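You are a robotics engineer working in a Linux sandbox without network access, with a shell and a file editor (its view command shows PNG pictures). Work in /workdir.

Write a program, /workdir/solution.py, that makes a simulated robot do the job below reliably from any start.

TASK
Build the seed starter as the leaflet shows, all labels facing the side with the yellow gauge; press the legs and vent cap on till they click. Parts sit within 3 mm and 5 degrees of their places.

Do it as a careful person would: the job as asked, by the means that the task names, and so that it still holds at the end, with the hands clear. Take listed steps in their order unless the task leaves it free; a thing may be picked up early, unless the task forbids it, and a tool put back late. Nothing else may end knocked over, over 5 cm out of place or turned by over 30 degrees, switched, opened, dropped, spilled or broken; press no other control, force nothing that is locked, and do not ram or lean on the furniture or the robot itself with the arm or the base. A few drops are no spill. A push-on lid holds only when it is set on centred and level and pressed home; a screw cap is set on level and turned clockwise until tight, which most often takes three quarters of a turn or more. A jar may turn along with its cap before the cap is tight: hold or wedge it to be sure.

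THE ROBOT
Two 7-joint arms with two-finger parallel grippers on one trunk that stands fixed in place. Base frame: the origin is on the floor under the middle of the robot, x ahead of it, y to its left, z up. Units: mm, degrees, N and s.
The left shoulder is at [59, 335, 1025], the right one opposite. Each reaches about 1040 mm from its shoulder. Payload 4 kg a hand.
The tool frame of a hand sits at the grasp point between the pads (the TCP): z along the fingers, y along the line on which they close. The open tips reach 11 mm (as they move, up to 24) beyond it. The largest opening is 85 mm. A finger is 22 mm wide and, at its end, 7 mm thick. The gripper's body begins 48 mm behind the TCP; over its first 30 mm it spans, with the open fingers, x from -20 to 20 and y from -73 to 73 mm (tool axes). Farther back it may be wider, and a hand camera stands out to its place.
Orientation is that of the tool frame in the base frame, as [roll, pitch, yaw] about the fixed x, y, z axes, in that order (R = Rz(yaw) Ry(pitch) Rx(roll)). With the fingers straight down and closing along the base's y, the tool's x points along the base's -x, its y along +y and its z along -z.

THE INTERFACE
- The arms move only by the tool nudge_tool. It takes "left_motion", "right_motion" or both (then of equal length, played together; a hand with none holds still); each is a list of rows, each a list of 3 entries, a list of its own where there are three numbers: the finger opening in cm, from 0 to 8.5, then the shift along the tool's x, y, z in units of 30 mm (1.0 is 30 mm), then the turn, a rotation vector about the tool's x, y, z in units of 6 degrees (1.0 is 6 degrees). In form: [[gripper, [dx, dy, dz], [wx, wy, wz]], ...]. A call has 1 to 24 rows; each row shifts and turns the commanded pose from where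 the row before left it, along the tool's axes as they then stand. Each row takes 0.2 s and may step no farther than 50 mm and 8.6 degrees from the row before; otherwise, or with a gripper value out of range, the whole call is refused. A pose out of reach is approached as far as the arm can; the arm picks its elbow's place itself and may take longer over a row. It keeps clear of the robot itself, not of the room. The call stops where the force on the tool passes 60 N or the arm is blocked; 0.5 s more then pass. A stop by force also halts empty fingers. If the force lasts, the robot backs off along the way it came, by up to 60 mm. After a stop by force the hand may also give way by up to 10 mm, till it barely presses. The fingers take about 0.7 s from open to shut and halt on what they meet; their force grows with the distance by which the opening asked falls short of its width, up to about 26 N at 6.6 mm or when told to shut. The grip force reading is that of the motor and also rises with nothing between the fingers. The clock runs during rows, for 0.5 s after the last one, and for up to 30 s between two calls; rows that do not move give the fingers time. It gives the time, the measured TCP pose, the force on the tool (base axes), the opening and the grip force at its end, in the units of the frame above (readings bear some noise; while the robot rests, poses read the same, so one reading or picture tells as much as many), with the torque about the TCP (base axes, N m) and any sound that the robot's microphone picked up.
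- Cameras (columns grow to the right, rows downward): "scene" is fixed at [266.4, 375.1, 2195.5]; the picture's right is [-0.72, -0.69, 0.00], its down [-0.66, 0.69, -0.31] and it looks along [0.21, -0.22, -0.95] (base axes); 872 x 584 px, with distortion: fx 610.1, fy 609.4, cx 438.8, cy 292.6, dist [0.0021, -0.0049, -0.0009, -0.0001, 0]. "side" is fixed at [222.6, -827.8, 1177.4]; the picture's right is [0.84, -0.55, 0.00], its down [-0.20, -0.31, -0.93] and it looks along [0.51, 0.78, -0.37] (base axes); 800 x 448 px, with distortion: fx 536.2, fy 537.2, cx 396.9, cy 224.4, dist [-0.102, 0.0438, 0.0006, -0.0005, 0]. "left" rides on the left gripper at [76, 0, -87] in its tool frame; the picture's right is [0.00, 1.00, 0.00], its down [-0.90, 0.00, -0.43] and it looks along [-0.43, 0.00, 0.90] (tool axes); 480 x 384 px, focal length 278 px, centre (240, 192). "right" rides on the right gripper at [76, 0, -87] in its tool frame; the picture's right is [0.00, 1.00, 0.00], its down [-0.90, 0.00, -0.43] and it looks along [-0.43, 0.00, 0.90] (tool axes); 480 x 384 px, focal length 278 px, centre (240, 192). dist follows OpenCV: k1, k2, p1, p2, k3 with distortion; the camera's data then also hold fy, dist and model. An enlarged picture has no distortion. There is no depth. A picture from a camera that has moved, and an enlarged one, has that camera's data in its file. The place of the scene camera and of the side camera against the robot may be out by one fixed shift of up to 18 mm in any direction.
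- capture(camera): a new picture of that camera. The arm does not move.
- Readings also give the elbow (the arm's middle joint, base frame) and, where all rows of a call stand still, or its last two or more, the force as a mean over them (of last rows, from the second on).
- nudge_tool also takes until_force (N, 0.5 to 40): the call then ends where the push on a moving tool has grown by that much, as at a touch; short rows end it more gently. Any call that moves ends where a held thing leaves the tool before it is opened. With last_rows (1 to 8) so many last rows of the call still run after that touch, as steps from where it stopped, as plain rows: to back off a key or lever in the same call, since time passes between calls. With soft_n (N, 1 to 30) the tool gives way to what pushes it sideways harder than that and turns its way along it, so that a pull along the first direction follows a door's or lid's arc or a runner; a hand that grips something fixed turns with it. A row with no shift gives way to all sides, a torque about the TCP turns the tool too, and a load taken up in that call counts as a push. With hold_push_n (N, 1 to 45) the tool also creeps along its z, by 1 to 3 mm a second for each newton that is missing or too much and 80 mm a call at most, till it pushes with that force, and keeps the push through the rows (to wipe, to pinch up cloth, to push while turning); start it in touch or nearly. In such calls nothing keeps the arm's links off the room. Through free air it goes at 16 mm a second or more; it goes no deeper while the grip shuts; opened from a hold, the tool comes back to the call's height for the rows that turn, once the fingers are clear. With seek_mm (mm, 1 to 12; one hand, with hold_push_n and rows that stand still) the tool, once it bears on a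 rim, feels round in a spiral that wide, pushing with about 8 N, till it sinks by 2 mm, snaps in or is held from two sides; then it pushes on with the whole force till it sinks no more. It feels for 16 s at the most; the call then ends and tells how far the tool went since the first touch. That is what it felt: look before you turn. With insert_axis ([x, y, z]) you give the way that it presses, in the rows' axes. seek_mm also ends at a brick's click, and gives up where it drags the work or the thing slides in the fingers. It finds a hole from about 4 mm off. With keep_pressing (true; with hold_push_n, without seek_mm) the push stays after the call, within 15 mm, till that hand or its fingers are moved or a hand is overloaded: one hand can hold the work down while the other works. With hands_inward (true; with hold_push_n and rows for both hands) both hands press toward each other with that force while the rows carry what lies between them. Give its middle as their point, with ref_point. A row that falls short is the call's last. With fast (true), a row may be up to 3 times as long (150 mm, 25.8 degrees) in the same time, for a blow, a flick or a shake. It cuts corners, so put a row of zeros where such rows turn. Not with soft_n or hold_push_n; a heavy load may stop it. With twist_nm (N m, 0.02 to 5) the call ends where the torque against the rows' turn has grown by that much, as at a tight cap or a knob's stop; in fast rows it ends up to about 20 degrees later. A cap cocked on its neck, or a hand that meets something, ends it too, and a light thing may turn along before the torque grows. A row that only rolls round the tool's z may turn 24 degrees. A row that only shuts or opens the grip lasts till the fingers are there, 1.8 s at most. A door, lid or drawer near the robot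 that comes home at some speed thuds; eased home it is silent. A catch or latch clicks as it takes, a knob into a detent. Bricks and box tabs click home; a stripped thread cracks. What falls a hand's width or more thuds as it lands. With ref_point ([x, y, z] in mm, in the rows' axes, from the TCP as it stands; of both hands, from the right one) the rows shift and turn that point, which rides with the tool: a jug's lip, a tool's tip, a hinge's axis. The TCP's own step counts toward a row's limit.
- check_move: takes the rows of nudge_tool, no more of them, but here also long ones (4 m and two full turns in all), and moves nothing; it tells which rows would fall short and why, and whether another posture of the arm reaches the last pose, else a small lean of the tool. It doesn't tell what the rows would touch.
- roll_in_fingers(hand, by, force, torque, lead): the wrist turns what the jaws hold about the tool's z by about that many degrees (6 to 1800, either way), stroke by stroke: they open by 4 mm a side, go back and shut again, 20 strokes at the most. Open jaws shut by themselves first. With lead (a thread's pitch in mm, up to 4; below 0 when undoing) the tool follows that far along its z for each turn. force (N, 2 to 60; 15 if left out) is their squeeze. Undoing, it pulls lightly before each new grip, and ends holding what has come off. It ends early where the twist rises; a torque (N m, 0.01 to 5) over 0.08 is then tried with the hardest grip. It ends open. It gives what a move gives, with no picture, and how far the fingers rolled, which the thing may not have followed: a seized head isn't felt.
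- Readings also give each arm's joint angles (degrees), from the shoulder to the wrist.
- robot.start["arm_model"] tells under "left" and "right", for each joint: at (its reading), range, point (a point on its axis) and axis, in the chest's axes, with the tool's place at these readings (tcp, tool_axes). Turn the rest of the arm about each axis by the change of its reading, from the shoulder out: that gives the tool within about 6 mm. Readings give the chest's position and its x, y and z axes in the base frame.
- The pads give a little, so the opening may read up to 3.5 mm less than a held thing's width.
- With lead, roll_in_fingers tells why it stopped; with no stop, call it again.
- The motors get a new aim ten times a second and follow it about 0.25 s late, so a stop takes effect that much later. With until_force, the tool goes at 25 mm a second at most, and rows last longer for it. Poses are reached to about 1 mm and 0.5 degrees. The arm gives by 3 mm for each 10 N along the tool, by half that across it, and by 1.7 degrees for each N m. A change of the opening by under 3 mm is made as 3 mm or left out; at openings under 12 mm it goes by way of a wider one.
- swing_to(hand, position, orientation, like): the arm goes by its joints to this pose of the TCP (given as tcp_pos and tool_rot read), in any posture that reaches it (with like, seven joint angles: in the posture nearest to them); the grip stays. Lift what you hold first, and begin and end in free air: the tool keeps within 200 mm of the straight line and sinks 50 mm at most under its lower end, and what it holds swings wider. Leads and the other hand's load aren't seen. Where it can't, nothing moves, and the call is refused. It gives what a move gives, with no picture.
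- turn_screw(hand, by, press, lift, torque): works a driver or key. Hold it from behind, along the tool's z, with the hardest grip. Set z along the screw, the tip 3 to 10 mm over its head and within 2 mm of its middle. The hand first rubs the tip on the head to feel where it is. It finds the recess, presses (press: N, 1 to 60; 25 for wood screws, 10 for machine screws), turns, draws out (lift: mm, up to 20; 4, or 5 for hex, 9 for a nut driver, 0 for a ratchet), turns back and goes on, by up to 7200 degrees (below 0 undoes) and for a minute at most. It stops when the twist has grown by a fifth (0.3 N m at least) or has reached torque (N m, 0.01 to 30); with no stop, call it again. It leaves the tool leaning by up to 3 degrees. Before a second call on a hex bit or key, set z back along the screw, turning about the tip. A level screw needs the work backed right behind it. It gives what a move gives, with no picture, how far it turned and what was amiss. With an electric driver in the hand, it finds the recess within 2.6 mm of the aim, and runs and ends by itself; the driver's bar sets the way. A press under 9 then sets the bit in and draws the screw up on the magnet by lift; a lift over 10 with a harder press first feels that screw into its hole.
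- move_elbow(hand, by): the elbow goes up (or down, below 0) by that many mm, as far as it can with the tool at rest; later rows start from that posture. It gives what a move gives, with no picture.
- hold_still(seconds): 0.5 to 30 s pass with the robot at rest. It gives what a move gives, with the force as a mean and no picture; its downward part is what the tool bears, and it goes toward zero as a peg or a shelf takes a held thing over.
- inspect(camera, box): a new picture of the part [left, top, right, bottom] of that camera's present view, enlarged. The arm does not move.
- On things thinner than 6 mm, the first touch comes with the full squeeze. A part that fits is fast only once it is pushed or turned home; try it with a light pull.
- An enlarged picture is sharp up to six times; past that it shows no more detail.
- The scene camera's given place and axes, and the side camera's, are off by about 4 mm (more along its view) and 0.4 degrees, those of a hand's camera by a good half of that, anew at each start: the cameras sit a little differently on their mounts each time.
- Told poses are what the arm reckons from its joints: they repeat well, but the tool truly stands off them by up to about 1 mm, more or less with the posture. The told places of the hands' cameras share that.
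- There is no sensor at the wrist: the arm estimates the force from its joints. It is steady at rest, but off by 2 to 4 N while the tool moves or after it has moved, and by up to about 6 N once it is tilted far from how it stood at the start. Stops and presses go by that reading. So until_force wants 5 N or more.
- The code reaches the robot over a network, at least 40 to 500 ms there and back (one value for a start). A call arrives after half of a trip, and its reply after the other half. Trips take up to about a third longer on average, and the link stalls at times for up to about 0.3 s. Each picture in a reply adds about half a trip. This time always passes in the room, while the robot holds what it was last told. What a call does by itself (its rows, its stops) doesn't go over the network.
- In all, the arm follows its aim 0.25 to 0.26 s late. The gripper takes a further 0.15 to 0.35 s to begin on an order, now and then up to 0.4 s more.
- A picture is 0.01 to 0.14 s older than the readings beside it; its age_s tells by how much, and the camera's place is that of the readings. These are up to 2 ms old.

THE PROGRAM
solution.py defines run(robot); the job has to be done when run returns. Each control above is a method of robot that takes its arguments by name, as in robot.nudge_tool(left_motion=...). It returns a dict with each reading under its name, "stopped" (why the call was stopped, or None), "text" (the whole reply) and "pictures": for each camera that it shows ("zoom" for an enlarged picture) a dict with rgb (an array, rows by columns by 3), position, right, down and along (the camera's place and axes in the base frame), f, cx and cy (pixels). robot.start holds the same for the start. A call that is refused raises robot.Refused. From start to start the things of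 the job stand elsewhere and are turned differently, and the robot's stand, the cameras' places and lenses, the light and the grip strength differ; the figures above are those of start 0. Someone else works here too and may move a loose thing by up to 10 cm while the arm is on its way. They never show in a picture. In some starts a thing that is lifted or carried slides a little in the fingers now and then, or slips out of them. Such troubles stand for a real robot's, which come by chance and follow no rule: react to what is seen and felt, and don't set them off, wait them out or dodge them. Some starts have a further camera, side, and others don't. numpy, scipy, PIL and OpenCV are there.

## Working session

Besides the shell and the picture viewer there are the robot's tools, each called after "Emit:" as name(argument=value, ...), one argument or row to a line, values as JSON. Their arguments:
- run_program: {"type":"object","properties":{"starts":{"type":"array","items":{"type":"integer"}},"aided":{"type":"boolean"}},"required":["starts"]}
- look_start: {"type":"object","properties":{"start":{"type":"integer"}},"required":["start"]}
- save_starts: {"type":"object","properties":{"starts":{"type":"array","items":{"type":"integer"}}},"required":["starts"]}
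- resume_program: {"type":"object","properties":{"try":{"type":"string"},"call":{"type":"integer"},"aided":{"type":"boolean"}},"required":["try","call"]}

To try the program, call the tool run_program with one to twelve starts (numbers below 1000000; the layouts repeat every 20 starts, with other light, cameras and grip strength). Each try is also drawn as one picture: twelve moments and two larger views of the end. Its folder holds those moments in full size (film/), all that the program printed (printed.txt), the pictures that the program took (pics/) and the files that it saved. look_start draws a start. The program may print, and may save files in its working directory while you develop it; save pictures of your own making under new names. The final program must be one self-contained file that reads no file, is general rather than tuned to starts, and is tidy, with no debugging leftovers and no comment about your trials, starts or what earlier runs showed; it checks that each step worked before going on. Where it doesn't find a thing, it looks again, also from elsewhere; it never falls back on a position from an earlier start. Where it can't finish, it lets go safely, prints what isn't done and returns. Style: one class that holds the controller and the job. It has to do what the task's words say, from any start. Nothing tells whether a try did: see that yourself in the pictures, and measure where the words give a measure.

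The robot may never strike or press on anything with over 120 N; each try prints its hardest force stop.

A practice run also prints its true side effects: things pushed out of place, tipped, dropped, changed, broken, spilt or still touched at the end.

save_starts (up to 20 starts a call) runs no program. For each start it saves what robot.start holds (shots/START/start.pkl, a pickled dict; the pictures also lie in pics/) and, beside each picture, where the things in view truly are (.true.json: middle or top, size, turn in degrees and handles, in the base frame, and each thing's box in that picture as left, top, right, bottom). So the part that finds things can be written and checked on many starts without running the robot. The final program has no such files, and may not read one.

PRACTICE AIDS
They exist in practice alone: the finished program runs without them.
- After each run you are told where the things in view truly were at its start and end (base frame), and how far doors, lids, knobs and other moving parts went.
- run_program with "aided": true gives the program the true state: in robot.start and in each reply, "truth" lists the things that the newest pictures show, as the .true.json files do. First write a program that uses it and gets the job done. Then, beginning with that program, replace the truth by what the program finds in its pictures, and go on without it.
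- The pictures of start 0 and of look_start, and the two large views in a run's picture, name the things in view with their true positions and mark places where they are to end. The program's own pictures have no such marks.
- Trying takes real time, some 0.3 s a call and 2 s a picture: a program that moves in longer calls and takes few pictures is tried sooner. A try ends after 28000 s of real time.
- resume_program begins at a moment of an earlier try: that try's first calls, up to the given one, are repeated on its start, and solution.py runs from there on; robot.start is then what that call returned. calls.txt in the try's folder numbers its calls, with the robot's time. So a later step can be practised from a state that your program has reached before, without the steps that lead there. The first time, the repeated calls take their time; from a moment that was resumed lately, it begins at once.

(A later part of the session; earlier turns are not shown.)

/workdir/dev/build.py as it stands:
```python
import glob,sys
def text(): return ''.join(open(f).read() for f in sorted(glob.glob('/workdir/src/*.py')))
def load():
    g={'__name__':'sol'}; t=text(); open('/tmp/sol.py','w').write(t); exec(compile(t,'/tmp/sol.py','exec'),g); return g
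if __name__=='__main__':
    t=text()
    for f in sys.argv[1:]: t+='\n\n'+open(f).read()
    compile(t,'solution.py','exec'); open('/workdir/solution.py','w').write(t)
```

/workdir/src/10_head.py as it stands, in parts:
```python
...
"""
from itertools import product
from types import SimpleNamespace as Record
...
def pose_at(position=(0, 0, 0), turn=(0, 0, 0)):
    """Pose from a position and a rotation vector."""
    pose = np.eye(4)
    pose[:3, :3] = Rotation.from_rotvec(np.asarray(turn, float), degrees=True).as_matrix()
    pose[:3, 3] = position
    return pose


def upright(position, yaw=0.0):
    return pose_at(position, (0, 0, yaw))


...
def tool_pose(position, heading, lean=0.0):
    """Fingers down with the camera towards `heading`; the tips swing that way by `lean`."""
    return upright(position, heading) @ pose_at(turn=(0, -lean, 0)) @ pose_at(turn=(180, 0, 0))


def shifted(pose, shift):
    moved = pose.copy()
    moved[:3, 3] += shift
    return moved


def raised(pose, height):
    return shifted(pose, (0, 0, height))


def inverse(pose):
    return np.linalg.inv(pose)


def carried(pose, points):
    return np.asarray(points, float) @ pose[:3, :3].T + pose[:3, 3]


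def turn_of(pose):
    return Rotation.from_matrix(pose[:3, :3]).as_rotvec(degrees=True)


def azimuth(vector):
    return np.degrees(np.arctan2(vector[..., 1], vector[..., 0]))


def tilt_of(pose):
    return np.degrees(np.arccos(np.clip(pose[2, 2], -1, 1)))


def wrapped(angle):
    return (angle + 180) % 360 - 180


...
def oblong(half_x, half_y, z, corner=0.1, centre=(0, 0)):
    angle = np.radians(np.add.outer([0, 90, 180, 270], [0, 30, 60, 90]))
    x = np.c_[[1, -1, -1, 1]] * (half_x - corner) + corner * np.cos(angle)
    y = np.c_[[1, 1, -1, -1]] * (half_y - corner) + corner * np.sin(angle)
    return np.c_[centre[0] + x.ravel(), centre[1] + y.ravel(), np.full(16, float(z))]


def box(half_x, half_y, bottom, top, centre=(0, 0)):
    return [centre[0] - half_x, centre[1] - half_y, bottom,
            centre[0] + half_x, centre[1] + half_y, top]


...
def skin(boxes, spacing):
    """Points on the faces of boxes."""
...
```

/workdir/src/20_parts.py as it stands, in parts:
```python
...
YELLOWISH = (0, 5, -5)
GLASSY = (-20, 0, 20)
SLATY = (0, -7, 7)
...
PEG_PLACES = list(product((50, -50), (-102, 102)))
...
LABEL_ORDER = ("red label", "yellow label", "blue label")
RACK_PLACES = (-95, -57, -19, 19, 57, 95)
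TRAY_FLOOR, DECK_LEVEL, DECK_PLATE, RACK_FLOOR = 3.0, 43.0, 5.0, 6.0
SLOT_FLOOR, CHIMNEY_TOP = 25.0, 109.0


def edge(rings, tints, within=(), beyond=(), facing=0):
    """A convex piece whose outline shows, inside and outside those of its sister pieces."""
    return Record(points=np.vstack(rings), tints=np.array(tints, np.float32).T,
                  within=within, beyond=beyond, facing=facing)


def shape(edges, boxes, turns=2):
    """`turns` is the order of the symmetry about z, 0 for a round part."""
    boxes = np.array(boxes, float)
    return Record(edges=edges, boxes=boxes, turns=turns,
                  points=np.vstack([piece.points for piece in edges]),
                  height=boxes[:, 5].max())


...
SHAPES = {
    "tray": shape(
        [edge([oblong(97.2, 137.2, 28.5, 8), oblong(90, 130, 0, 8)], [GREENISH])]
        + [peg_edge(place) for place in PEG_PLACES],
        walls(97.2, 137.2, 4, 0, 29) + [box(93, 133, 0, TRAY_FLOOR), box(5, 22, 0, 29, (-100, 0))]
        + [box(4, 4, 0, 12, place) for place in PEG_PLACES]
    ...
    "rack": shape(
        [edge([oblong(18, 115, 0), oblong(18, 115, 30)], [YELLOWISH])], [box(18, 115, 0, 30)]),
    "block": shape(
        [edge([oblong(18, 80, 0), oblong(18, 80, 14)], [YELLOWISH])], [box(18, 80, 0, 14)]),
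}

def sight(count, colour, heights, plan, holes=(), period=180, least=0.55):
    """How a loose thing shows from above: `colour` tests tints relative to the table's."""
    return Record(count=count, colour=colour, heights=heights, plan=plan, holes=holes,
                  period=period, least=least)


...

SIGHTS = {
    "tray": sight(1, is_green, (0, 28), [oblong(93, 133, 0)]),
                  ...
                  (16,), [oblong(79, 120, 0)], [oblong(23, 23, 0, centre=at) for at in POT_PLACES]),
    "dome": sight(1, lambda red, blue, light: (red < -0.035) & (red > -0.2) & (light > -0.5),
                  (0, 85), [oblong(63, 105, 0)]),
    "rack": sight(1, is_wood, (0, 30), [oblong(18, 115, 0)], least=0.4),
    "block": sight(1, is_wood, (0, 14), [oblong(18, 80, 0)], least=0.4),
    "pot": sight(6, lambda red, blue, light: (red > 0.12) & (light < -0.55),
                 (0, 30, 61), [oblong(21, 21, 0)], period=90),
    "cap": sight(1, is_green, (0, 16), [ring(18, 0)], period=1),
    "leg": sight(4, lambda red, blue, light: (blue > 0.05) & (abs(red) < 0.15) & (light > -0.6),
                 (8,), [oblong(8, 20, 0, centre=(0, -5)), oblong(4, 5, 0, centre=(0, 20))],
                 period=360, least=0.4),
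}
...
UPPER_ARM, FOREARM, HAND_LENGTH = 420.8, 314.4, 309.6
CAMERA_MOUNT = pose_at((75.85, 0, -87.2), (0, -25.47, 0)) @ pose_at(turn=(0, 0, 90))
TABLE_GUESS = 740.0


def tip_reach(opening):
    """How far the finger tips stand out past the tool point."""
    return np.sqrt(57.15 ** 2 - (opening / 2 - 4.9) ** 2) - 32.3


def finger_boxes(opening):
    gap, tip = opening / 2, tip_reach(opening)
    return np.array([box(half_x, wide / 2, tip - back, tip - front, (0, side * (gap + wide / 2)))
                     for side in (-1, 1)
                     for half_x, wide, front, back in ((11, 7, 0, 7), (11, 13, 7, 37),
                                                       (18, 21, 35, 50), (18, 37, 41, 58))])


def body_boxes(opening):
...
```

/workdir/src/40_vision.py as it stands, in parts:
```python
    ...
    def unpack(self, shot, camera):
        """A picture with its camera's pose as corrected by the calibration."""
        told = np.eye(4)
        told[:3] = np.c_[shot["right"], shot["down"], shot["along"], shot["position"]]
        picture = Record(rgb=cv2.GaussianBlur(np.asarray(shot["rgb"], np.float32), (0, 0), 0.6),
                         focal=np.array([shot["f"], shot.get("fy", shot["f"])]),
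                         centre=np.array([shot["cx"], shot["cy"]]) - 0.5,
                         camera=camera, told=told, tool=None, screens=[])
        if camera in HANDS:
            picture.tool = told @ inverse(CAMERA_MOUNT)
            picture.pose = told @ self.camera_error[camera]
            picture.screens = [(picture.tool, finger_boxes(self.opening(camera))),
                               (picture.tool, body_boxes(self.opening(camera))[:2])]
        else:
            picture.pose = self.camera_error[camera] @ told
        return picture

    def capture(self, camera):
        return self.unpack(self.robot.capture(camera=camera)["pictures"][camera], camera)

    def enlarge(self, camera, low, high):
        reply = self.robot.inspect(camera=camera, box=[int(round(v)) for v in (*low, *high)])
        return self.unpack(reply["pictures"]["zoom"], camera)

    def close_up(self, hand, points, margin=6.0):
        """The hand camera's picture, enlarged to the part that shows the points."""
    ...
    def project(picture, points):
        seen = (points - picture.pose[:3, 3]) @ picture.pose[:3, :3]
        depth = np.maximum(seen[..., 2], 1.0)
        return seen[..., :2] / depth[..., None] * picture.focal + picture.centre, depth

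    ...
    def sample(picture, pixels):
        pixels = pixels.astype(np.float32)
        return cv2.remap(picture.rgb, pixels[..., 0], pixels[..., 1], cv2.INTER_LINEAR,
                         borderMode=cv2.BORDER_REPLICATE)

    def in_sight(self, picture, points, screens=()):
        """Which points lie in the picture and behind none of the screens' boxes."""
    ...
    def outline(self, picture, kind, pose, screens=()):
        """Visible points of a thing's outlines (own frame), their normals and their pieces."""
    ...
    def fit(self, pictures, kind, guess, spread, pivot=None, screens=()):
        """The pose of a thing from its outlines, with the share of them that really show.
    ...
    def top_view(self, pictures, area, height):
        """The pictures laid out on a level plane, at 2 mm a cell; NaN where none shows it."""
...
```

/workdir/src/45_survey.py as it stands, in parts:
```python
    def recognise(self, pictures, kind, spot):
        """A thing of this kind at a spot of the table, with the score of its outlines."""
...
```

View /workdir/pics/a.png

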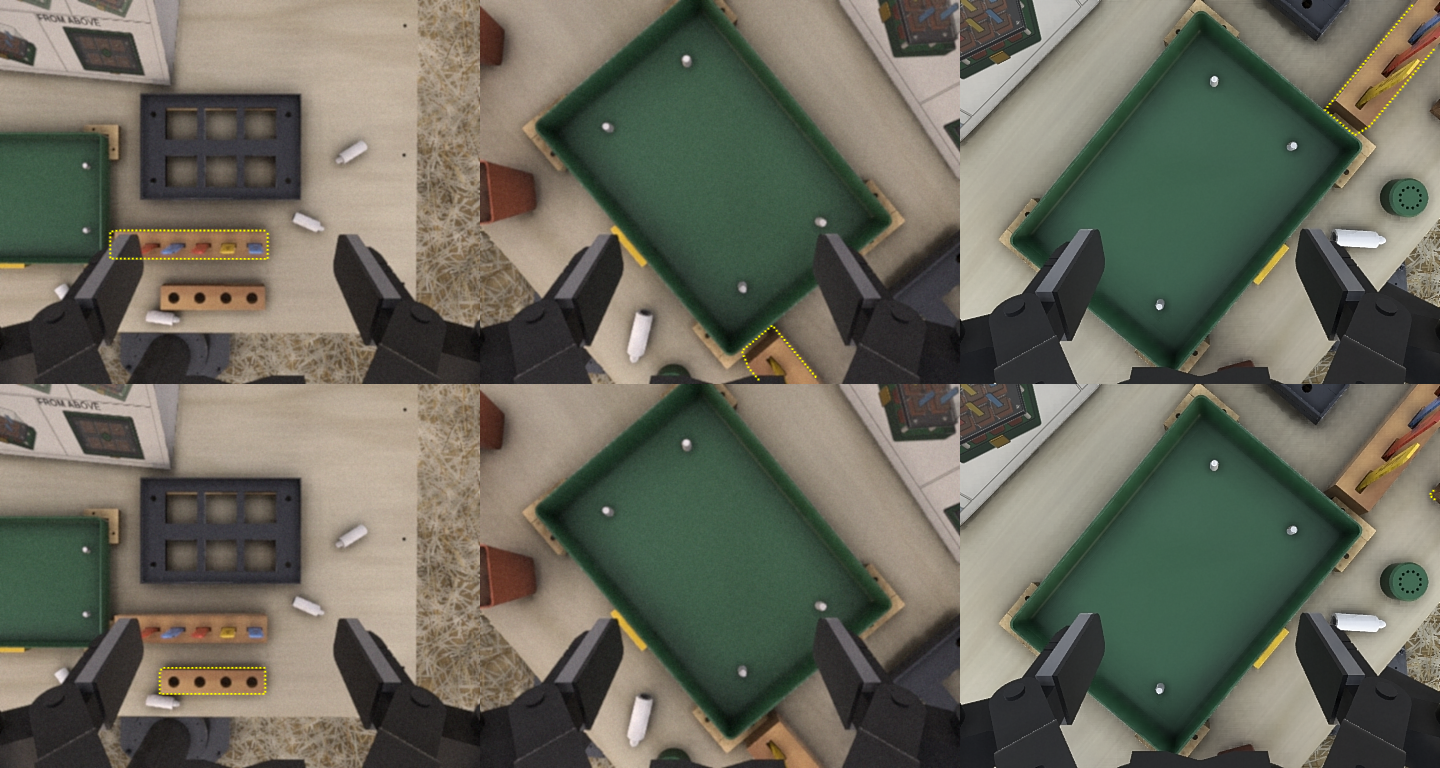

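```bash
cd /workdir && python - <<'EOF'
import re
p='src/20_parts.py'; t=open(p).read()
t=t.replace('[edge([oblong(18, 115, 0), oblong(18, 115, 30)], [YELLOWISH])], [box(18, 115, 0, 30)]),','[edge([oblong(20, 116, 0), oblong(20, 116, 30)], [WOODEN])], [box(20, 116, 0, 30)]),')
t=t.replace('[edge([oblong(18, 80, 0), oblong(18, 80, 14)], [YELLOWISH])], [box(18, 80, 0, 14)]),','[edge([oblong(17.5, 80, 0), oblong(17.5, 80, 14)], [WOODEN])], [box(17.5, 80, 0, 14)]),')
t=t.replace('GLASSY =','WOODEN = (4, 0, -4)\nGLASSY =')
t=t.replace('''    "dome": sight(1, lambda red, blue, light: (red < -0.035) & (red > -0.2) & (light > -0.5),
                  (0, 85), [oblong(63, 105, 0)]),''','''    "dome": sight(1, is_glassy, (85,), [oblong(63, 105, 0)], least=0.35),''')
t=t.replace('''SIGHTS = {''','''def is_glassy(red, blue, light):
    return (blue - red > 0.06) & (red < -0.015) & (red > -0.2) & (light > -0.5)


SIGHTS = {''')
t=t.replace('[oblong(18, 115, 0)], least','[oblong(20, 116, 0)], least')
open(p,'w').write(t)
EOF
cat > src/30_class.py <<'EOF'
class Unfinished(Exception):
    """A step that could not be done."""


class SeedStarterBuilder:
    """The controller of both arms and the job that they do."""

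    def __init__(self, robot):
        self.robot = robot
        self.readings = robot.start
        self.sounds = ""
        self.table = TABLE_GUESS
        self.camera_error = {camera: np.eye(4) for camera in ("scene", *HANDS)}
        self.shoulder = {hand: np.add(robot.start["chest position"],
                                      robot.start["arm_model"][hand]["point"][0]) * (1, 1, 0)
                         + (0, 0, robot.start["chest position"][2]) for hand in HANDS}
        self.bias = {hand: np.zeros(3) for hand in HANDS}
        self.lens = {hand: self.unpack(robot.start["pictures"][hand], hand) for hand in HANDS}
        self.aim = {hand: self.tool(hand) for hand in HANDS}
        self.grip = dict.fromkeys(HANDS, 85.0)
        self.load = dict.fromkeys(HANDS)
        self.parked = dict.fromkeys(HANDS, False)
        self.tray = None
        self.things = []

    # ------------------------------------------------------------------------------- the arms

    def command(self, control, **arguments):
        self.readings = getattr(self.robot, control)(**arguments)
        self.sounds += str(self.readings.get("heard", ""))
        return not self.readings["stopped"]

    def tool(self, hand):
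        """The measured pose of a hand."""
        pose = pose_at(self.readings[hand + "_tcp_pos"] + self.bias[hand])
        pose[:3, :3] = Rotation.from_euler("xyz", self.readings[hand + "_tool_rot"],
                                           degrees=True).as_matrix()
        return pose

    def opening(self, hand):
        return float(np.clip(self.readings[hand + "_grip_width"], 0, 85))

    def force(self, hand):
        return np.array(self.readings[hand + "_ft_force"], float)

    def follow(self, hand, poses, **options):
        """Sends a hand through poses, one a row; False if it was stopped."""
        for first in range(0, len(poses), 24):
            rows = []
            for pose in poses[first:first + 24]:
                step = inverse(self.aim[hand]) @ pose
                rows.append([self.grip[hand] / 10, (step[:3, 3] / 30).tolist(),
                             (turn_of(step) / 6).tolist()])
                self.aim[hand] = pose
            self.parked[hand] = False
            if not self.command("nudge_tool", **{hand + "_motion": rows}, **options):
                self.aim[hand] = self.tool(hand)
                return False
        return True

    def set_grip(self, hand, opening):
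        self.grip[hand] = min(opening, 85.0)
        self.follow(hand, [self.aim[hand]])

    def wrist(self, hand, tool):
        """From the shoulder to the wrist."""
        return tool[..., :3, 3] - HAND_LENGTH * tool[..., :3, 2] - self.shoulder[hand]

    def heading(self, hand, tool):
        """The camera's side, counted on from the arm's own direction as the wrist turns it."""
        arm = azimuth(self.wrist(hand, tool))
        return arm + wrapped(azimuth(tool[..., :3, 1]) + 90 - arm)

    def within_reach(self, hand, tool):
        """The pose, drawn level towards the shoulder as far as the arm needs."""
        wrist = self.wrist(hand, tool)
        level = np.hypot(*wrist[:2])
        most = np.sqrt(max(LONGEST_SPAN ** 2 - wrist[2] ** 2, 1))
        return shifted(tool, np.r_[wrist[:2], 0] * min(most / level - 1, 0))

    def way(self, hand, start, end, pace=42.0):
        """Poses from start to end, easing in and out and turning the way the wrist allows."""
        headings = [self.heading(hand, pose) for pose in (start, end)]
        first, last = (upright((0, 0, 0), -heading) @ pose
                       for heading, pose in zip(headings, (start, end)))
        swing = turn_of(inverse(first) @ last)
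        turn = abs(headings[1] - headings[0]) + np.linalg.norm(swing)
        length = np.linalg.norm(end[:3, 3] - start[:3, 3])
        if length < 0.01 and turn < 0.01:
            return []
        count = int(np.ceil(1.5 * max((length + 1.5 * turn) / pace, turn / 8)))
        poses = []
        for share in np.arange(1, count + 1) / count:
            share = share * share * (3 - 2 * share)
            pose = (upright((0, 0, 0), headings[0] + share * (headings[1] - headings[0]))
                    @ first @ pose_at(turn=share * swing))
            pose[:3, 3] = start[:3, 3] + share * (end[:3, 3] - start[:3, 3])
            poses.append(self.within_reach(hand, pose))
        return poses

    def glide(self, hand, *stations, pace=42.0):
        """Moves through free air by straight stretches and makes up for what the arm lags."""
        poses, last = [], self.aim[hand]
        for station in stations:
            station = self.within_reach(hand, station)
            poses += self.way(hand, last, station, pace)
            last = station
        if not self.follow(hand, poses):
            return False
        for _ in range(2):
            miss = inverse(self.tool(hand)) @ last
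            if np.linalg.norm(miss[:3, 3]) < 1.5 and np.linalg.norm(turn_of(miss)) < 0.8:
                return True
            self.aim[hand] = self.tool(hand)
            self.follow(hand, self.way(hand, self.aim[hand], last, pace))
        return np.linalg.norm(self.tool(hand)[:3, 3] - last[:3, 3]) < 4

    def lowest(self, hand, tool):
        """The height of the lowest point of a hand and its load."""
        points = [skin(np.vstack([finger_boxes(self.grip[hand]), body_boxes(85)]), 500)]
        if self.load[hand]:
            load = self.load[hand]
            points.append(carried(load.hold, SHAPES[load.thing.kind].points))
        return carried(tool, np.vstack(points))[:, 2].min()

    def aloft(self, hand, tool):
        """The pose, raised till the hand and its load clear all that stands on the table."""
        tops = [carried(thing.pose, SHAPES[thing.kind].points)[:, 2].max()
                for thing in self.standing()]
        clear = max([self.table + CHIMNEY_TOP, *tops]) + 22
        return raised(tool, max(clear - self.lowest(hand, tool), 0))

    def travel(self, hand, goal):
        """Goes up, over and down, passing in front of the leaflet behind the tray."""
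        ends = [self.aloft(hand, self.aim[hand]), self.aloft(hand, goal)]
        level = max(ends[0][2, 3], ends[1][2, 3])
        detour = []
        if self.tray and abs(ends[0][1, 3] - ends[1][1, 3]) > 120:
            back = self.tray.pose[0, 3] + 80
            detour = [shifted(end, (back - end[0, 3], 0, 0)) for end in ends if end[0, 3] > back]
        if np.linalg.norm(turn_of(inverse(ends[0]) @ ends[1])) > 20 and not self.parked[hand]:
            ends, detour = ([raised(each, level - each[2, 3]) for each in poses]
                            for poses in (ends, detour))
        return self.glide(hand, ends[0], *detour, ends[1], goal)

    def feel_down(self, hand, goal, step=1.5, push=6.0):
        """Goes on to a goal in short steps till something is touched; returns the way left."""
        start = self.tool(hand)
        self.aim[hand] = shifted(self.aim[hand], start[:3, 3] - self.aim[hand][:3, 3])
        shift = goal[:3, 3] - start[:3, 3]
        count = max(int(np.ceil(np.linalg.norm(shift) / step)), 1)
        self.follow(hand, [shifted(self.aim[hand], shift * (k + 1) / count)
                           for k in range(count)], until_force=push)
        return (goal[:3, 3] - self.tool(hand)[:3, 3]) @ shift / np.linalg.norm(shift)

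    def park(self, hand):
        """Takes an arm aside, out of the other's way and the scene camera's view."""
        if self.parked[hand]:
            return
        side = HANDS[hand]
        self.glide(hand, raised(self.aloft(hand, self.aim[hand]), 50))
        goal = tool_pose(self.shoulder[hand] + (90, side * 330, 25), side * 60)
        angles = Rotation.from_matrix(goal[:3, :3]).as_euler("xyz", degrees=True)
        try:
            self.command("swing_to", hand=hand, position=goal[:3, 3].tolist(),
                         orientation=angles.tolist(), like=[-75, 10, 0, 100, 0, 70, 0])
            self.aim[hand] = self.tool(hand)
        except self.robot.Refused:
            self.glide(hand, goal)
        self.parked[hand] = True

    def give_way(self, hand):
        """Parks the other arm."""
        self.park(other_hand(hand))

EOF
python - <<'EOF'
p='/workdir/src/20_parts.py'; t=open(p).read()
t=t.replace('''TABLE_GUESS = 740.0
''','''LONGEST_SPAN = 728.0
TABLE_GUESS = 740.0


def other_hand(hand):
    return "left" if hand == "right" else "right"
''')
t+='''def grasp(point, heading, lean, width, cost=0.0):
    """Pads whose lowest corners are level with a point and that cover the line above it."""
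    side = np.sign(lean) or 1
    back = side * 11 * max(1 - abs(lean) / 45, 0)
    corner = carried(upright(point, heading), (-back, 0, 0))
    tool = tool_pose(corner, heading, lean) @ pose_at((side * 11, 0, -tip_reach(width)))
    return Record(tool=tool, width=width, lean=lean,
                  cost=cost + (lean / (40 if lean > 0 else 20)) ** 2)


'''
open(p,'w').write(t)
p='/workdir/src/40_vision.py'; t=open(p).read()
t=t.replace('''            picture.pose = told @ self.camera_error[camera]
''','''            picture.pose = told @ self.camera_error[camera]
            self.bias[camera] = self.bias[camera] + 0.5 * (picture.tool - self.tool(camera))[:3, 3]
''')
open(p,'w').write(t)
EOF
cat >> src/45_survey.py <<'EOF'
    def standing(self):
        """All known things that are in no hand."""
        held = [load.thing for load in self.load.values() if load]
        return [thing for thing in self.things if not any(thing is each for each in held)]

    def screens(self, hand, thing):
        """What may hide a thing from a hand's camera."""
        solids = [(other.pose, SHAPES[other.kind].boxes[-1:] if other.kind == "dome"
                   else SHAPES[other.kind].boxes) for other in self.standing()
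                  if other is not thing and other is not getattr(thing, "part_of", None)
                  and np.linalg.norm(other.pose[:3, 3] - thing.pose[:3, 3]) < 260]
        return solids

    def views(self, hand, point, distance):
        """Reachable poses, clear of all things, from which a hand's camera looks at a point."""
        tools = np.array([tool_pose(point, heading, lean) @ pose_at(
            -carried(CAMERA_MOUNT, (0, -0.15 * distance, distance)))
            for heading in range(-180, 180, 15) for lean in (0, 12, 25, 38, 50)])
        costs = self.strain(hand, tools)
        return [(cost, tool) for cost, tool in zip(costs, tools)
                if cost < 6 and self.aloft(hand, tool)[2, 3] < tool[2, 3] + 5]

    def calibrate(self, hand, guess):
        """Finds the tray and how this hand's camera sits on its mount, from several views."""
        self.give_way(hand)
        self.grip[hand] = 85.0
        arm = azimuth(guess[:3, 3] - self.shoulder[hand])
        pegs = np.array([(x, y, 12) for x, y in PEG_PLACES])
        sightings = []
        for turn, lean, distance in ((0, 25, 300), (-55, 25, 280), (-100, 0, 290), (0, 50, 300),
                                     (55, 25, 280), (100, 0, 290)):
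            options = self.views(hand, guess[:3, 3], distance)
            if not options:
                continue
            _, tool = min(options, key=lambda option: option[0] + (
                (self.heading(hand, option[1]) - arm - turn) / 15) ** 2
                + ((180 - tilt_of(option[1]) - lean) / 20) ** 2)
            self.travel(hand, tool)
            picture = self.capture(hand)
            spots = self.spot([picture], np.tile(guess[:2, 3], 2) + (-200, -240, 200, 240),
                              ["tray"])["tray"]
            if not spots:
                continue
            pose = self.recognise([picture], "tray", spots[0]).pose
            pose, score = self.fit([picture], "tray", pose, (2, 2, 4, 0.6, 0.6, 1))
            if pose[:3, 0] @ guess[:3, 0] < 0:
                pose = pose @ upright((0, 0, 0), 180)
            if score > 0.5:
                guess = pose
                seen = pegs[self.in_sight(picture, carried(pose, pegs + (0, 0, 1)))]
                sightings.append((picture, seen, self.project(picture, carried(pose, seen))[0]))
        if len(sightings) < 3:
            raise Unfinished("finding the tray")

        def misses(values):
            tray, error = upright(values[:3], values[3]), pose_at(values[4:7], values[7:])
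            found = [values[4:7] / 2 * 0.2, values[7:] / 0.25 * 0.2]
            for picture, seen, pixels in sightings:
                picture.pose = picture.told @ error
                found.append((self.project(picture, carried(tray, seen))[0] - pixels).ravel())
            return np.concatenate(found)
        values = least_squares(misses, np.r_[guess[:3, 3], turn_of(guess)[2], np.zeros(6)],
                               loss="soft_l1", f_scale=0.5).x
        self.camera_error[hand] = pose_at(values[4:7], values[7:])
        return upright(values[:3], values[3])

    def gauge_side(self, pictures, tray):
        """The tray's pose, turned so that the yellow gauge lies towards its -x."""
        def yellowness(pose):
            middle = carried(pose, (-100, 0, 0))
            view = self.top_view(pictures, np.tile(middle[:2], 2) + (-25, -25, 25, 25),
                                 self.table + 25)
            return np.nansum(np.maximum(view[..., 1] - view[..., 2] - 0.6, 0))
        return max((tray, tray @ upright((0, 0, 0), 180)), key=yellowness)

    def bench(self):
        """The part of the table that the job takes up."""
        return np.tile(self.tray.pose[:2, 3], 2) + (-260, -660, 400, 660)

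    def scene_pictures(self):
        """The scene camera's view of the bench, whole and in enlarged pieces."""
        for hand in HANDS:
            self.park(hand)
        whole = self.capture("scene")
        area = self.bench()
        cells = np.array([(x, y, self.table) for x in np.linspace(*area[::2], 12)
                          for y in np.linspace(*area[1::2], 24)])
        pixels, depth = self.project(whole, cells[self.in_sight(whole, cells)])
        size = np.array(whole.rgb.shape[1::-1])
        tile = size * min(whole.focal[0] / np.median(depth), 1.0)
        low, high = np.maximum(pixels.min(0) - 8, 0), np.minimum(pixels.max(0) + 8, size)
        counts = np.maximum(np.ceil((high - low - tile) / (0.92 * tile)), 0).astype(int) + 1
        corners = [np.minimum(corner, size - tile)
                   for corner in product(*map(np.linspace, low, high - tile, counts))]
        return [whole] + [self.enlarge("scene", corner, corner + tile) for corner in corners
                          if ((pixels > corner) & (pixels < corner + tile)).all(1).sum() > 6]

    def find_tray(self):
        """Locates the tray and makes all three cameras agree about it."""
        for hand in HANDS:
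            self.park(hand)
        whole = self.capture("scene")
        spots = self.spot([whole], (250, -500, 1050, 500), ["tray"])["tray"]
        if not spots:
            raise Unfinished("finding the tray")
        seen = upright((*spots[0][:2], self.table), wrapped(2 * spots[0][2]) / 2)
        left = self.calibrate("left", seen)
        right = self.calibrate("right", left)
        yaw = turn_of(left)[2] + turn_of(inverse(left) @ right)[2] / 2
        self.tray = Record(kind="tray", pose=upright((left + right)[:3, 3] / 2, yaw), loose=False)
        self.table = self.tray.pose[2, 3]
        self.things = [self.tray]
        self.park("right")
        pixels, _ = self.project(whole, carried(seen, oblong(140, 180, 0)))
        close = [self.enlarge("scene", np.maximum(pixels.min(0), 0), pixels.max(0))]
        for spread in ((7, 7, 12, 0.3, 0.3, 3), (1, 1, 8, 0.2, 0.2, 0.5)):
            seen, _ = self.fit(close, "tray", seen, spread)
        self.camera_error["scene"] = self.tray.pose @ inverse(seen)
        close[0].pose = self.camera_error["scene"] @ close[0].told
        self.tray.pose = self.gauge_side(close, self.tray.pose)

    def take_stock(self, pictures, area, kinds):
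        """Adds the loose things that the pictures show and that are not known yet."""
        for kind, spots in self.spot(pictures, area, kinds).items():
            known = [thing for thing in self.things if thing.kind == kind]
            if len(known) >= SIGHTS[kind].count:
                continue
            found = [self.recognise(pictures[-max(len(pictures) - 1, 1):], kind, spot)
                     for spot in spots]
            for thing in sorted(found, key=lambda thing: -thing.score):
                middle = middle_of(thing)
                taken = any(np.hypot(*(middle_of(other) - middle)[:2]) < 14 + (kind == "pot") * 25
                            for other in known) or (kind == "block" and self.gap(
                                [middle], [t for t in self.things if t.kind == "rack"])[0] < 5)
                if thing.score > SIGHTS[kind].sure and not taken and len(known) < SIGHTS[kind].count:
                    thing.loose, thing.barred = True, []
                    known.append(thing)
                    self.things.append(thing)

    def survey(self):
        """Forgets where the loose things were and finds them with the scene camera."""
        pictures = self.scene_pictures()
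        kinds = [kind for kind in SIGHTS if kind != "tray"]
        self.things = [thing for thing in self.things if not (thing.loose and thing.kind in kinds)]
        self.take_stock(pictures, self.bench(), kinds)

    def read_rack(self):
        """Looks at the rack and notes which label stands in which of its slots."""
        self.things = [thing for thing in self.things
                       if not (thing.loose and thing.kind in LABEL_ORDER)]
        rack = next((thing for thing in self.things if thing.kind == "rack"), None)
        if not rack:
            return
        middle = carried(rack.pose, (0, 0, 50))
        options = [(cost + ((abs(np.degrees(np.arcsin((tool @ CAMERA_MOUNT)[:3, 2] @ rack.pose[:3, 0])))
                             - 30) / 8) ** 2 + 4 * (tool[:3, 1] @ rack.pose[:3, 0]) ** 2, hand, tool)
                   for hand in HANDS for cost, tool in self.views(hand, middle, 270)]
        if not options:
            return
        _, hand, tool = min(options, key=lambda option: option[0])
        self.give_way(hand)
        self.grip[hand] = 85.0
        self.travel(hand, tool)
        picture = self.close_up(hand, carried(rack.pose, skin([box(20, 116, 0, 86)], 500)), 15)
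        rack.pose, _ = self.fit([picture], "rack", rack.pose, (4, 4, 0.5, 0.2, 0.2, 2))
        if rack.pose[0, 0] < 0:
            rack.pose = rack.pose @ upright((0, 0, 0), 180)
        for place in RACK_PLACES:
            foot = rack.pose @ pose_at((0, place, RACK_FLOOR))
            fits = [(*self.fit([picture], kind, foot, (1.5, 2, 0.5, 1, 2, 2),
                               screens=[(rack.pose, SHAPES["rack"].boxes)]), kind)
                    for kind in LABEL_ORDER]
            face = carried(foot, list(product([0], (-7, -6, 6, 7), (50, 60, 70))))
            red, green, blue = np.median(np.log(self.sample(
                picture, self.project(picture, face)[0][None]) + 8)[0], axis=0)
            colour = np.argmax([red - green - 0.5, green - blue - 0.55, blue - red - 0.2])
            pose, score, kind = fits[colour]
            if score > 0.5:
                self.things.append(Record(kind=kind, pose=pose, loose=True, barred=[]))

EOF
python - <<'EOF'
p='/workdir/src/20_parts.py'; t=open(p).read()
t=t.replace('''def sight(count, colour, heights, plan, holes=(), period=180, least=0.55):''','''def middle_of(thing):
    return carried(thing.pose, (0, 0, SHAPES[thing.kind].height / 2))


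def sight(count, colour, heights, plan, holes=(), period=180, least=0.55, sure=0.5):''')
t=t.replace('period=period, least=least)','period=period, least=least, sure=sure)')
t=t.replace('[oblong(63, 105, 0)], least=0.35)','[oblong(63, 105, 0)], least=0.35, sure=0.15)')
t=t.replace('[oblong(20, 116, 0)], least=0.4)','[oblong(20, 116, 0)], least=0.4, sure=0.3)')
t=t.replace('[oblong(18, 80, 0)], least=0.4)','[oblong(18, 80, 0)], least=0.4, sure=0.4)')
t=t.replace('period=1),','period=1, sure=0.6),').replace('period=360, least=0.4)','period=360, least=0.4, sure=0.66)')
open(p,'w').write(t)
EOF
cat > src/50_plan.py <<'EOF'
    # ------------------------------------------------------------------------ choosing grasps

    def strain(self, hand, tools):
        """How hard poses are for an arm with its elbow up; infinite where it cannot."""
        wrist = self.wrist(hand, tools)
        span = np.linalg.norm(wrist, axis=-1)
        droop = np.arccos(np.clip((span ** 2 + FOREARM ** 2 - UPPER_ARM ** 2)
                                  / (2 * span * FOREARM), -1, 1))
        pitch, turn = np.arcsin(wrist[..., 2] / span) - droop, np.radians(azimuth(wrist))
        forearm = np.stack([np.cos(pitch) * np.cos(turn), np.cos(pitch) * np.sin(turn),
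                            np.sin(pitch)], -1)
        bend = np.degrees(np.arccos(np.clip((forearm * tools[..., :3, 2]).sum(-1), -1, 1)))
        twist = abs(self.heading(hand, tools) - np.degrees(turn))
        excess = [(span - 680) / 30, (380 - span) / 50, (bend - 95) / 10, (28 - bend) / 12,
                  (twist - 90) / 40]
        able = (span < LONGEST_SPAN - 2) & (span > 290) & (bend < 112) & (twist < 155)
        return np.where(able, (np.maximum(excess, 0) ** 2).sum(0), np.inf)

    def effort(self, hand, tools, lift):
        """The strain of poses together with that of the way straight up from them."""
        above = tools.copy()
        above[..., 2, 3] += lift
        return np.maximum(self.strain(hand, tools), self.strain(hand, above))

    @staticmethod
    def gap(points, things):
        """The distance of each point from the nearest of the things."""
        points = np.asarray(points, float)
        nearest = np.full(len(points), np.inf)
        for thing in things:
            local = carried(inverse(thing.pose), points)[:, None]
            boxes = SHAPES[thing.kind].boxes
            outside = np.maximum(np.maximum(boxes[:, :3] - local, local - boxes[:, 3:]), 0)
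            nearest = np.minimum(nearest, np.sqrt((outside ** 2).sum(-1).min(-1)))
        return nearest

    def crowding(self, tool, opening, thing):
        """How close the hand comes to all else but a thing; infinite where it would touch."""
        fingers, body = (carried(tool, points) for points in hand_points(round(opening)))
        near = [other for other in self.standing() if other is not thing
                and np.linalg.norm(other.pose[:2, 3] - tool[:2, 3]) < 330]
        top = max(carried(other.pose, SHAPES[other.kind].points)[:, 2].max()
                  for other in near + [self.tray]) + 25
        finger_gap = self.gap(fingers[fingers[:, 2] < top], near).min(initial=np.inf)
        body_gap = min(self.gap(body[body[:, 2] < top], near).min(initial=np.inf),
                       body[:, 2].min() - self.table, self.leaflet_gap(tool, body))
        if finger_gap < 0.8 or body_gap < 6:
            return np.inf
        return (max(5 - finger_gap, 0) / 2) ** 2 + (max(20 - body_gap, 0) / 8) ** 2

    def leaflet_gap(self, tool, points):
        """The leaflet leans back from behind the tray and from behind all that lies there."""
        tray = self.tray.pose[:3, 3]
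        foot = max(tray[0] + 135, tool[0, 3] + 25)
        points = points[abs(points[:, 1] - tray[1]) < 260]
        return (0.77 * (foot - points[:, 0]) + 0.64 * (points[:, 2] - self.table)).min(
            initial=np.inf)

    def grasps(self, thing):
        """Ways to hold a thing as it stands now, as tool poses in its own frame."""
        leans = (-30, -15, 0, 10, 20, 30, 38, 45)
        around = range(0, 360, 15)
        if thing.kind == "leg":
            level = inverse(thing.pose) @ upright(middle_of(thing) - (0, 0, 8),
                                                  azimuth(thing.pose[:3, 2]))
            found = [grasp((x, 0, 2), heading, lean, 16) for lean in leans
                     for heading in (0, 180) for x in (-5, -15, 6)]
            found += [grasp((0, 0, 2), heading, lean, 50, 1) for lean in leans
                      for heading in (90, 270)]
            for each in found:
                each.tool = level @ each.tool
            return found
        if thing.kind == "deck":
            depth = np.clip(self.table + 2.5 - thing.pose[2, 3], -7, 0)
            return [grasp((x, 0, depth), heading, lean, width, cost) for lean in leans
                    for x, width, cost, headings in ((0, 24, 0, (90, 270)), (29, 72, 1, (0, 180)),
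                                                     (-29, 72, 1, (0, 180)))
                    for heading in headings]
        if thing.kind == "pot":
            return [grasp((0, 0, 48), heading, lean, 50) for lean in leans
                    for heading in (0, 90, 180, 270)]
        if thing.kind == "dome":
            return [grasp((0, 0, 88), heading, lean, 30) for lean in leans for heading in around]
        if thing.kind == "cap":
            return [grasp((0, 0, 2), heading, lean, 38) for lean in leans for heading in around]
        return [grasp((0, 0, 56), heading, lean, width, cost) for lean in leans
                for width, cost, headings in ((2.2, 0, (90, 270)), (18, 1.5, (0, 180)))
                for heading in headings]

    def giving_grasps(self, leg):
        """Holds on a lying leg's socket end, which leave the rest free for the other hand."""
        level = inverse(leg.pose) @ upright(middle_of(leg) - (0, 0, 8), azimuth(leg.pose[:3, 2]))
        found = [grasp((x, 0, 2), 180, lean, 16, cost)
                 for lean in (-15, 0, 15) for x, cost in ((-18, 0), (-22, 1))]
        for each in found:
            each.tool = level @ each.tool
        return found

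    def plan(self, thing, grasps, seats, hands=HANDS, fetch=True):
        """The easiest clear way to take a thing and to set it on one of the seats, or None."""
        options = []
        tools = np.array([each.tool for each in grasps])
        for hand in hands:
            costs = np.array([each.cost for each in grasps])[:, None]
            if fetch:
                costs = costs + self.effort(hand, thing.pose @ tools, 60)[:, None]
            if seats:
                costs = costs + self.effort(hand, np.array(seats)[None] @ tools[:, None],
                                            ENTRY[thing.kind] + 15)
            options += [(costs[index], hand, *index) for index in zip(*np.where(costs < 30))]
        best, plays = None, {}
        for cost, hand, number, place in sorted(options)[:400]:
            if best and cost >= best.cost:
                break
            hold = grasps[number]
            if fetch and number not in plays:
                plays[number] = self.best_play(thing, hold)
            crowd, play = plays.get(number, (0, 16))
            cost, drop = cost + crowd, 0.0
            if seats and cost < np.inf:
                crowd, drop = min(
                    (self.crowding(raised(seats[place] @ hold.tool, drop), hold.width + 5, thing)
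                     + drop / 5, drop) for drop in ((0, 10) if thing.kind == "pot" else (0,)))
                cost += crowd
            if cost < (best.cost if best else np.inf):
                best = Record(cost=cost, hand=hand, grasp=hold, play=play, drop=drop,
                              seat=seats[place] if seats else None)
        return best

    def best_play(self, thing, hold):
        """The crowding of a grasp with the widest opening that suits the place."""
        tool = thing.pose @ hold.tool
        if any(np.linalg.norm(tool[:3, 3] - bar[:3, 3]) < 15 and abs(tool[:3, 1] @ bar[:3, 1]) > 0.9
               for bar in thing.barred):
            return np.inf, 0
        best = (np.inf, 0)
        for play in (16, 10, 5):
            opening = np.clip(hold.width + play, 12, 85)
            best = min(best, (self.crowding(tool, opening, thing) + (16 - play) / 8, play))
            if best[0] < 0.7:
                break
        return best

    @staticmethod
    def like_seats(kind, seat):
        """All poses that a part's symmetry makes as good as a seat."""
        count = 1 if kind in LABEL_ORDER else SHAPES[kind].turns or 24
        return [seat @ upright((0, 0, 0), 360 * k / count) for k in range(count)]

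EOF
python - <<'EOF'
p='/workdir/src/20_parts.py'; t=open(p).read()
t=t.replace('''def grasp(point,''','''@lru_cache(maxsize=None)
def hand_points(opening):
    """Points on the fingers and on the rest of the hand."""
    fingers = finger_boxes(opening)
    slim = fingers[:, 3] < 15
    return skin(fingers[slim], 3.5), skin(np.vstack([fingers[~slim], body_boxes(opening)]), 12)


def grasp(point,''')
t=t.replace('''SLOT_FLOOR, CHIMNEY_TOP = 25.0, 109.0
''','''SLOT_FLOOR, CHIMNEY_TOP = 25.0, 109.0
# How far above its seat a part may first touch what takes it.
ENTRY = {"leg": 9, "deck": 10, "pot": 46, "dome": 62, "cap": 13, **dict.fromkeys(LABEL_ORDER, 36)}
''')
open(p,'w').write(t)
p='/workdir/src/10_head.py'; t=open(p).read()
t=t.replace('from itertools','from functools import lru_cache\nfrom itertools')
open(p,'w').write(t)
EOF
cat > dev/hook.py <<'EOF'
# ---- development hook: logging and overlays
import pickle, time as _time
np.set_printoptions(suppress=True, precision=2, linewidth=200)
_LOG = open('log.txt', 'w'); _B = SeedStarterBuilder; _N = Record(calls=0, pics=0, fits=0, depth=0)
def log(*a): print('  ' * _N.depth + ' '.join(str(x) for x in a), file=_LOG, flush=True)
def P(T): return '[%.1f %.1f %.1f | yaw %.1f tilt %.1f]' % (*T[:3, 3], azimuth(T[:3, 2]) if 45 < tilt_of(T) < 135 else azimuth(T[:3, 0]), tilt_of(T))
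def _s(v):
    if isinstance(v, np.ndarray) and v.shape == (4, 4): return P(v)
    if isinstance(v, Record):
        if hasattr(v, 'grasp'): return 'plan(%s cost %.1f lean %s w %s play %s drop %s)' % (v.hand, v.cost, v.grasp.lean, v.grasp.width, v.play, v.drop)
        if hasattr(v, 'kind') and hasattr(v, 'pose'): return v.kind + P(v.pose)
        return 'rec'
    if isinstance(v, (list, tuple)): return '(%s)' % ','.join(_s(x) for x in v) if len(v) < 4 else '<%d>' % len(v)
    if isinstance(v, float): return '%.2f' % v
    return str(v)[:60]
def _wrap(name):
    f = getattr(_B, name, None)
    if not f: return
    def g(self, *a, **k):
        log('>', name, *[_s(x) for x in a], '@%d t=%.0f' % (_N.calls, self.readings['time_s'])); _N.depth += 1
        try: r = f(self, *a, **k)
        finally: _N.depth -= 1
        if r is not None: log('<', name, _s(r))
        return r
    setattr(_B, name, g)
for _n in 'find_tray calibrate survey sweep read_rack install pick hand_over seat_load press put_aside check_seat look_at feel_down check_load straighten'.split(): _wrap(_n)
class _Count:
    def __init__(s, r): s._r = r; s.start = r.start; s.Refused = r.Refused
    def __getattr__(s, n):
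        f = getattr(s._r, n)
        def g(**k):
            _N.calls += 1
            try: r = f(**k)
            except s._r.Refused as e: log('REFUSED', n, e); raise
            if r.get('stopped') and 'as much as was asked' not in r['stopped']: log('STOP', r['stopped'][:150])
            if r.get('heard'): log('HEARD', r['heard'], '@%d' % _N.calls)
            for l in r['text'].split('\n'):
                if 'reach' in l or 'slid' in l or 'slip' in l: log('NOTE', l[:200])
            return r
        return g
_fit = _B.fit
def _fit2(self, pictures, kind, guess, spread, pivot=None, screens=()):
    pose, score = _fit(self, pictures, kind, guess, spread, pivot, screens)
    pic = pictures[0]
    if pic.camera != 'scene':
        _N.fits += 1; im = np.ascontiguousarray(pic.rgb[:, :, ::-1].clip(0, 255).astype(np.uint8))
        for T, c in ((guess, (255, 0, 255)), (pose, (0, 255, 255))):
            for u in self.project(pic, carried(T, self.outline(pic, kind, T, screens)[0]))[0]: cv2.circle(im, (int(u[0] * 16), int(u[1] * 16)), 12, c, -1, cv2.LINE_AA, 4)
        name = 'f%03d' % _N.fits; cv2.putText(im, '%s %.2f' % (kind, score), (150, 14), 0, .45, (0, 255, 255)); cv2.imwrite(name + '.jpg', im)
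        pickle.dump(dict(pic={**vars(pic), 'rgb': pic.rgb.clip(0, 255).round().astype(np.uint8)}, kind=kind, guess=guess, spread=spread, pivot=pivot, screens=list(screens), pose=pose), open(name + '.pkl', 'wb'))
        pv = upright(carried(guess, (0, 0, SHAPES[kind].height / 2))) if pivot is None else pivot
        d = inverse(pv) @ pose @ inverse(guess) @ pv
        log(name, kind, '%.2f' % score, P(pose), 'd', d[:3, 3].round(1), turn_of(d).round(1))
    return pose, score
_B.fit = _fit2
_init = _B.__init__
def _init2(self, robot): _init(self, _Count(robot))
_B.__init__ = _init2
def dump(b):
    for t in b.things: log('   ', t.kind, P(t.pose), 'mid', middle_of(t).round(1), 'loose' if t.loose else 'fixed', round(getattr(t, 'score', 0), 2))
EOF
cat > dev/x_survey.py <<'EOF'
def run(robot):
    b = SeedStarterBuilder(robot); b.find_tray()
    for h in HANDS: log(h, 'err', b.camera_error[h][:3, 3], turn_of(b.camera_error[h]), 'bias', b.bias[h])
    b.survey(); b.read_rack(); dump(b)
    pickle.dump(dict(things=b.things, table=b.table, err=b.camera_error), open('state.pkl', 'wb'))
    for h in HANDS:
        b.set_grip(h, 30); p = b.enlarge(h, (190, 190), (290, 270)); pickle.dump(dict(p=p, w=b.readings[h + '_grip_width']), open('fing_%s.pkl' % h, 'wb'))
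    log('calls', _N.calls, 'time', b.readings['time_s'])
EOF
python dev/build.py dev/hook.py dev/x_survey.py
```

```text
(no output)
```

Emit:
run_program(
  starts=[0,6],
)

```text
start 0: the program ran to its end; ended at 129 s after 52 calls; force stops 0; side effects: none; picture: runs/011_start0/film.png
truly, at the start (base frame, mm): pot deck middle [852.0, -336.0, 758.0], turned -76.0 degrees; sown pot middle [555.0, 393.0, 770.0], turned -118.0 degrees; sown pot middle [624.0, 282.0, 770.0], turned -137.0 degrees; sown pot middle [557.0, 174.0, 770.0], turned 71.0 degrees; sown pot middle [609.0, 546.0, 770.0], turned 13.0 degrees; sown pot middle [882.0, 163.0, 770.0], turned -60.0 degrees; sown pot middle [553.0, 16.0, 770.0], turned -151.0 degrees; red pot label middle [635.0, -314.0, 786.0], turned -94.0 degrees; yellow pot label middle [644.0, -200.0, 786.0], turned -94.0 degrees; blue pot label middle [638.0, -276.0, 786.0], turned -94.0 degrees; red pot label middle [641.0, -238.0, 786.0], turned -94.0 degrees; yellow pot label middle [632.0, -352.0, 786.0], turned -94.0 degrees; blue pot label middle [630.0, -390.0, 786.0], turned -94.0 degrees; humidity dome middle [911.0, 409.0, 794.0], turned 16.0 degrees; deck leg middle [694.0, -224.0, 748.0], turned 94.0 degrees; deck leg middle [557.0, -69.0, 748.0], turned 34.0 degrees
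truly, at the end (base frame, mm): pot deck middle [852.0, -336.0, 758.0], turned -76.0 degrees; sown pot middle [555.0, 393.0, 770.0], turned -118.0 degrees; sown pot middle [624.0, 282.0, 770.0], turned -137.0 degrees; sown pot middle [557.0, 174.0, 770.0], turned 71.0 degrees; sown pot middle [609.0, 546.0, 770.0], turned 13.0 degrees; sown pot middle [882.0, 163.0, 770.0], turned -60.0 degrees; sown pot middle [553.0, 16.0, 770.0], turned -151.0 degrees; red pot label middle [635.0, -314.0, 786.0], turned -94.0 degrees; yellow pot label middle [644.0, -200.0, 786.0], turned -94.0 degrees; blue pot label middle [638.0, -276.0, 786.0], turned -94.0 degrees; red pot label middle [641.0, -238.0, 786.0], turned -94.0 degrees; yellow pot label middle [632.0, -352.0, 786.0], turned -94.0 degrees; blue pot label middle [630.0, -390.0, 786.0], turned -94.0 degrees; humidity dome middle [911.0, 409.0, 794.0], turned 16.0 degrees; deck leg middle [694.0, -224.0, 748.0], turned 94.0 degrees; deck leg middle [557.0, -69.0, 748.0], turned 34.0 degrees

start 6: the program ran to its end; ended at 108 s after 55 calls; force stops 0; side effects: none; picture: runs/011_start6/film.png
truly, at the start (base frame, mm): pot deck middle [692.0, -242.0, 760.0], turned -90.0 degrees; sown pot middle [482.0, 594.0, 770.0], turned 158.0 degrees; sown pot middle [449.0, 463.0, 770.0], turned 79.0 degrees; sown pot middle [437.0, 282.0, 770.0], turned -25.0 degrees; sown pot middle [523.0, 316.0, 770.0], turned -46.0 degrees; sown pot middle [558.0, 470.0, 770.0], turned 107.0 degrees; sown pot middle [451.0, 184.0, 770.0], turned 145.0 degrees; red pot label middle [546.0, -217.0, 786.0], turned -90.0 degrees; yellow pot label middle [546.0, -103.0, 786.0], turned -90.0 degrees; blue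 pot label middle [546.0, -179.0, 786.0], turned -90.0 degrees; red pot label middle [546.0, -141.0, 786.0], turned -90.0 degrees; yellow pot label middle [546.0, -255.0, 786.0], turned -90.0 degrees; blue pot label middle [547.0, -293.0, 786.0], turned -90.0 degrees; humidity dome middle [762.0, 440.0, 794.0], turned -59.0 degrees; deck leg middle [684.0, -442.0, 748.0], turned 122.0 degrees; deck leg middle [427.0, -152.0, 748.0], turned -98.0 degrees
truly, at the end (base frame, mm): pot deck middle [692.0, -242.0, 760.0], turned -90.0 degrees; sown pot middle [482.0, 594.0, 770.0], turned 158.0 degrees; sown pot middle [449.0, 463.0, 770.0], turned 79.0 degrees; sown pot middle [437.0, 282.0, 770.0], turned -25.0 degrees; sown pot middle [523.0, 316.0, 770.0], turned -46.0 degrees; sown pot middle [558.0, 470.0, 770.0], turned 107.0 degrees; sown pot middle [451.0, 184.0, 770.0], turned 145.0 degrees; red pot label middle [546.0, -217.0, 786.0], turned -90.0 degrees; yellow pot label middle [546.0, -103.0, 786.0], turned -90.0 degrees; blue pot label middle [546.0, -179.0, 786.0], turned -90.0 degrees; red pot label middle [546.0, -141.0, 786.0], turned -90.0 degrees; yellow pot label middle [546.0, -255.0, 786.0], turned -90.0 degrees; blue pot label middle [547.0, -293.0, 786.0], turned -90.0 degrees; humidity dome middle [762.0, 440.0, 794.0], turned -59.0 degrees; deck leg middle [684.0, -442.0, 748.0], turned 122.0 degrees; deck leg middle [427.0, -152.0, 748.0], turned -98.0 degrees
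```

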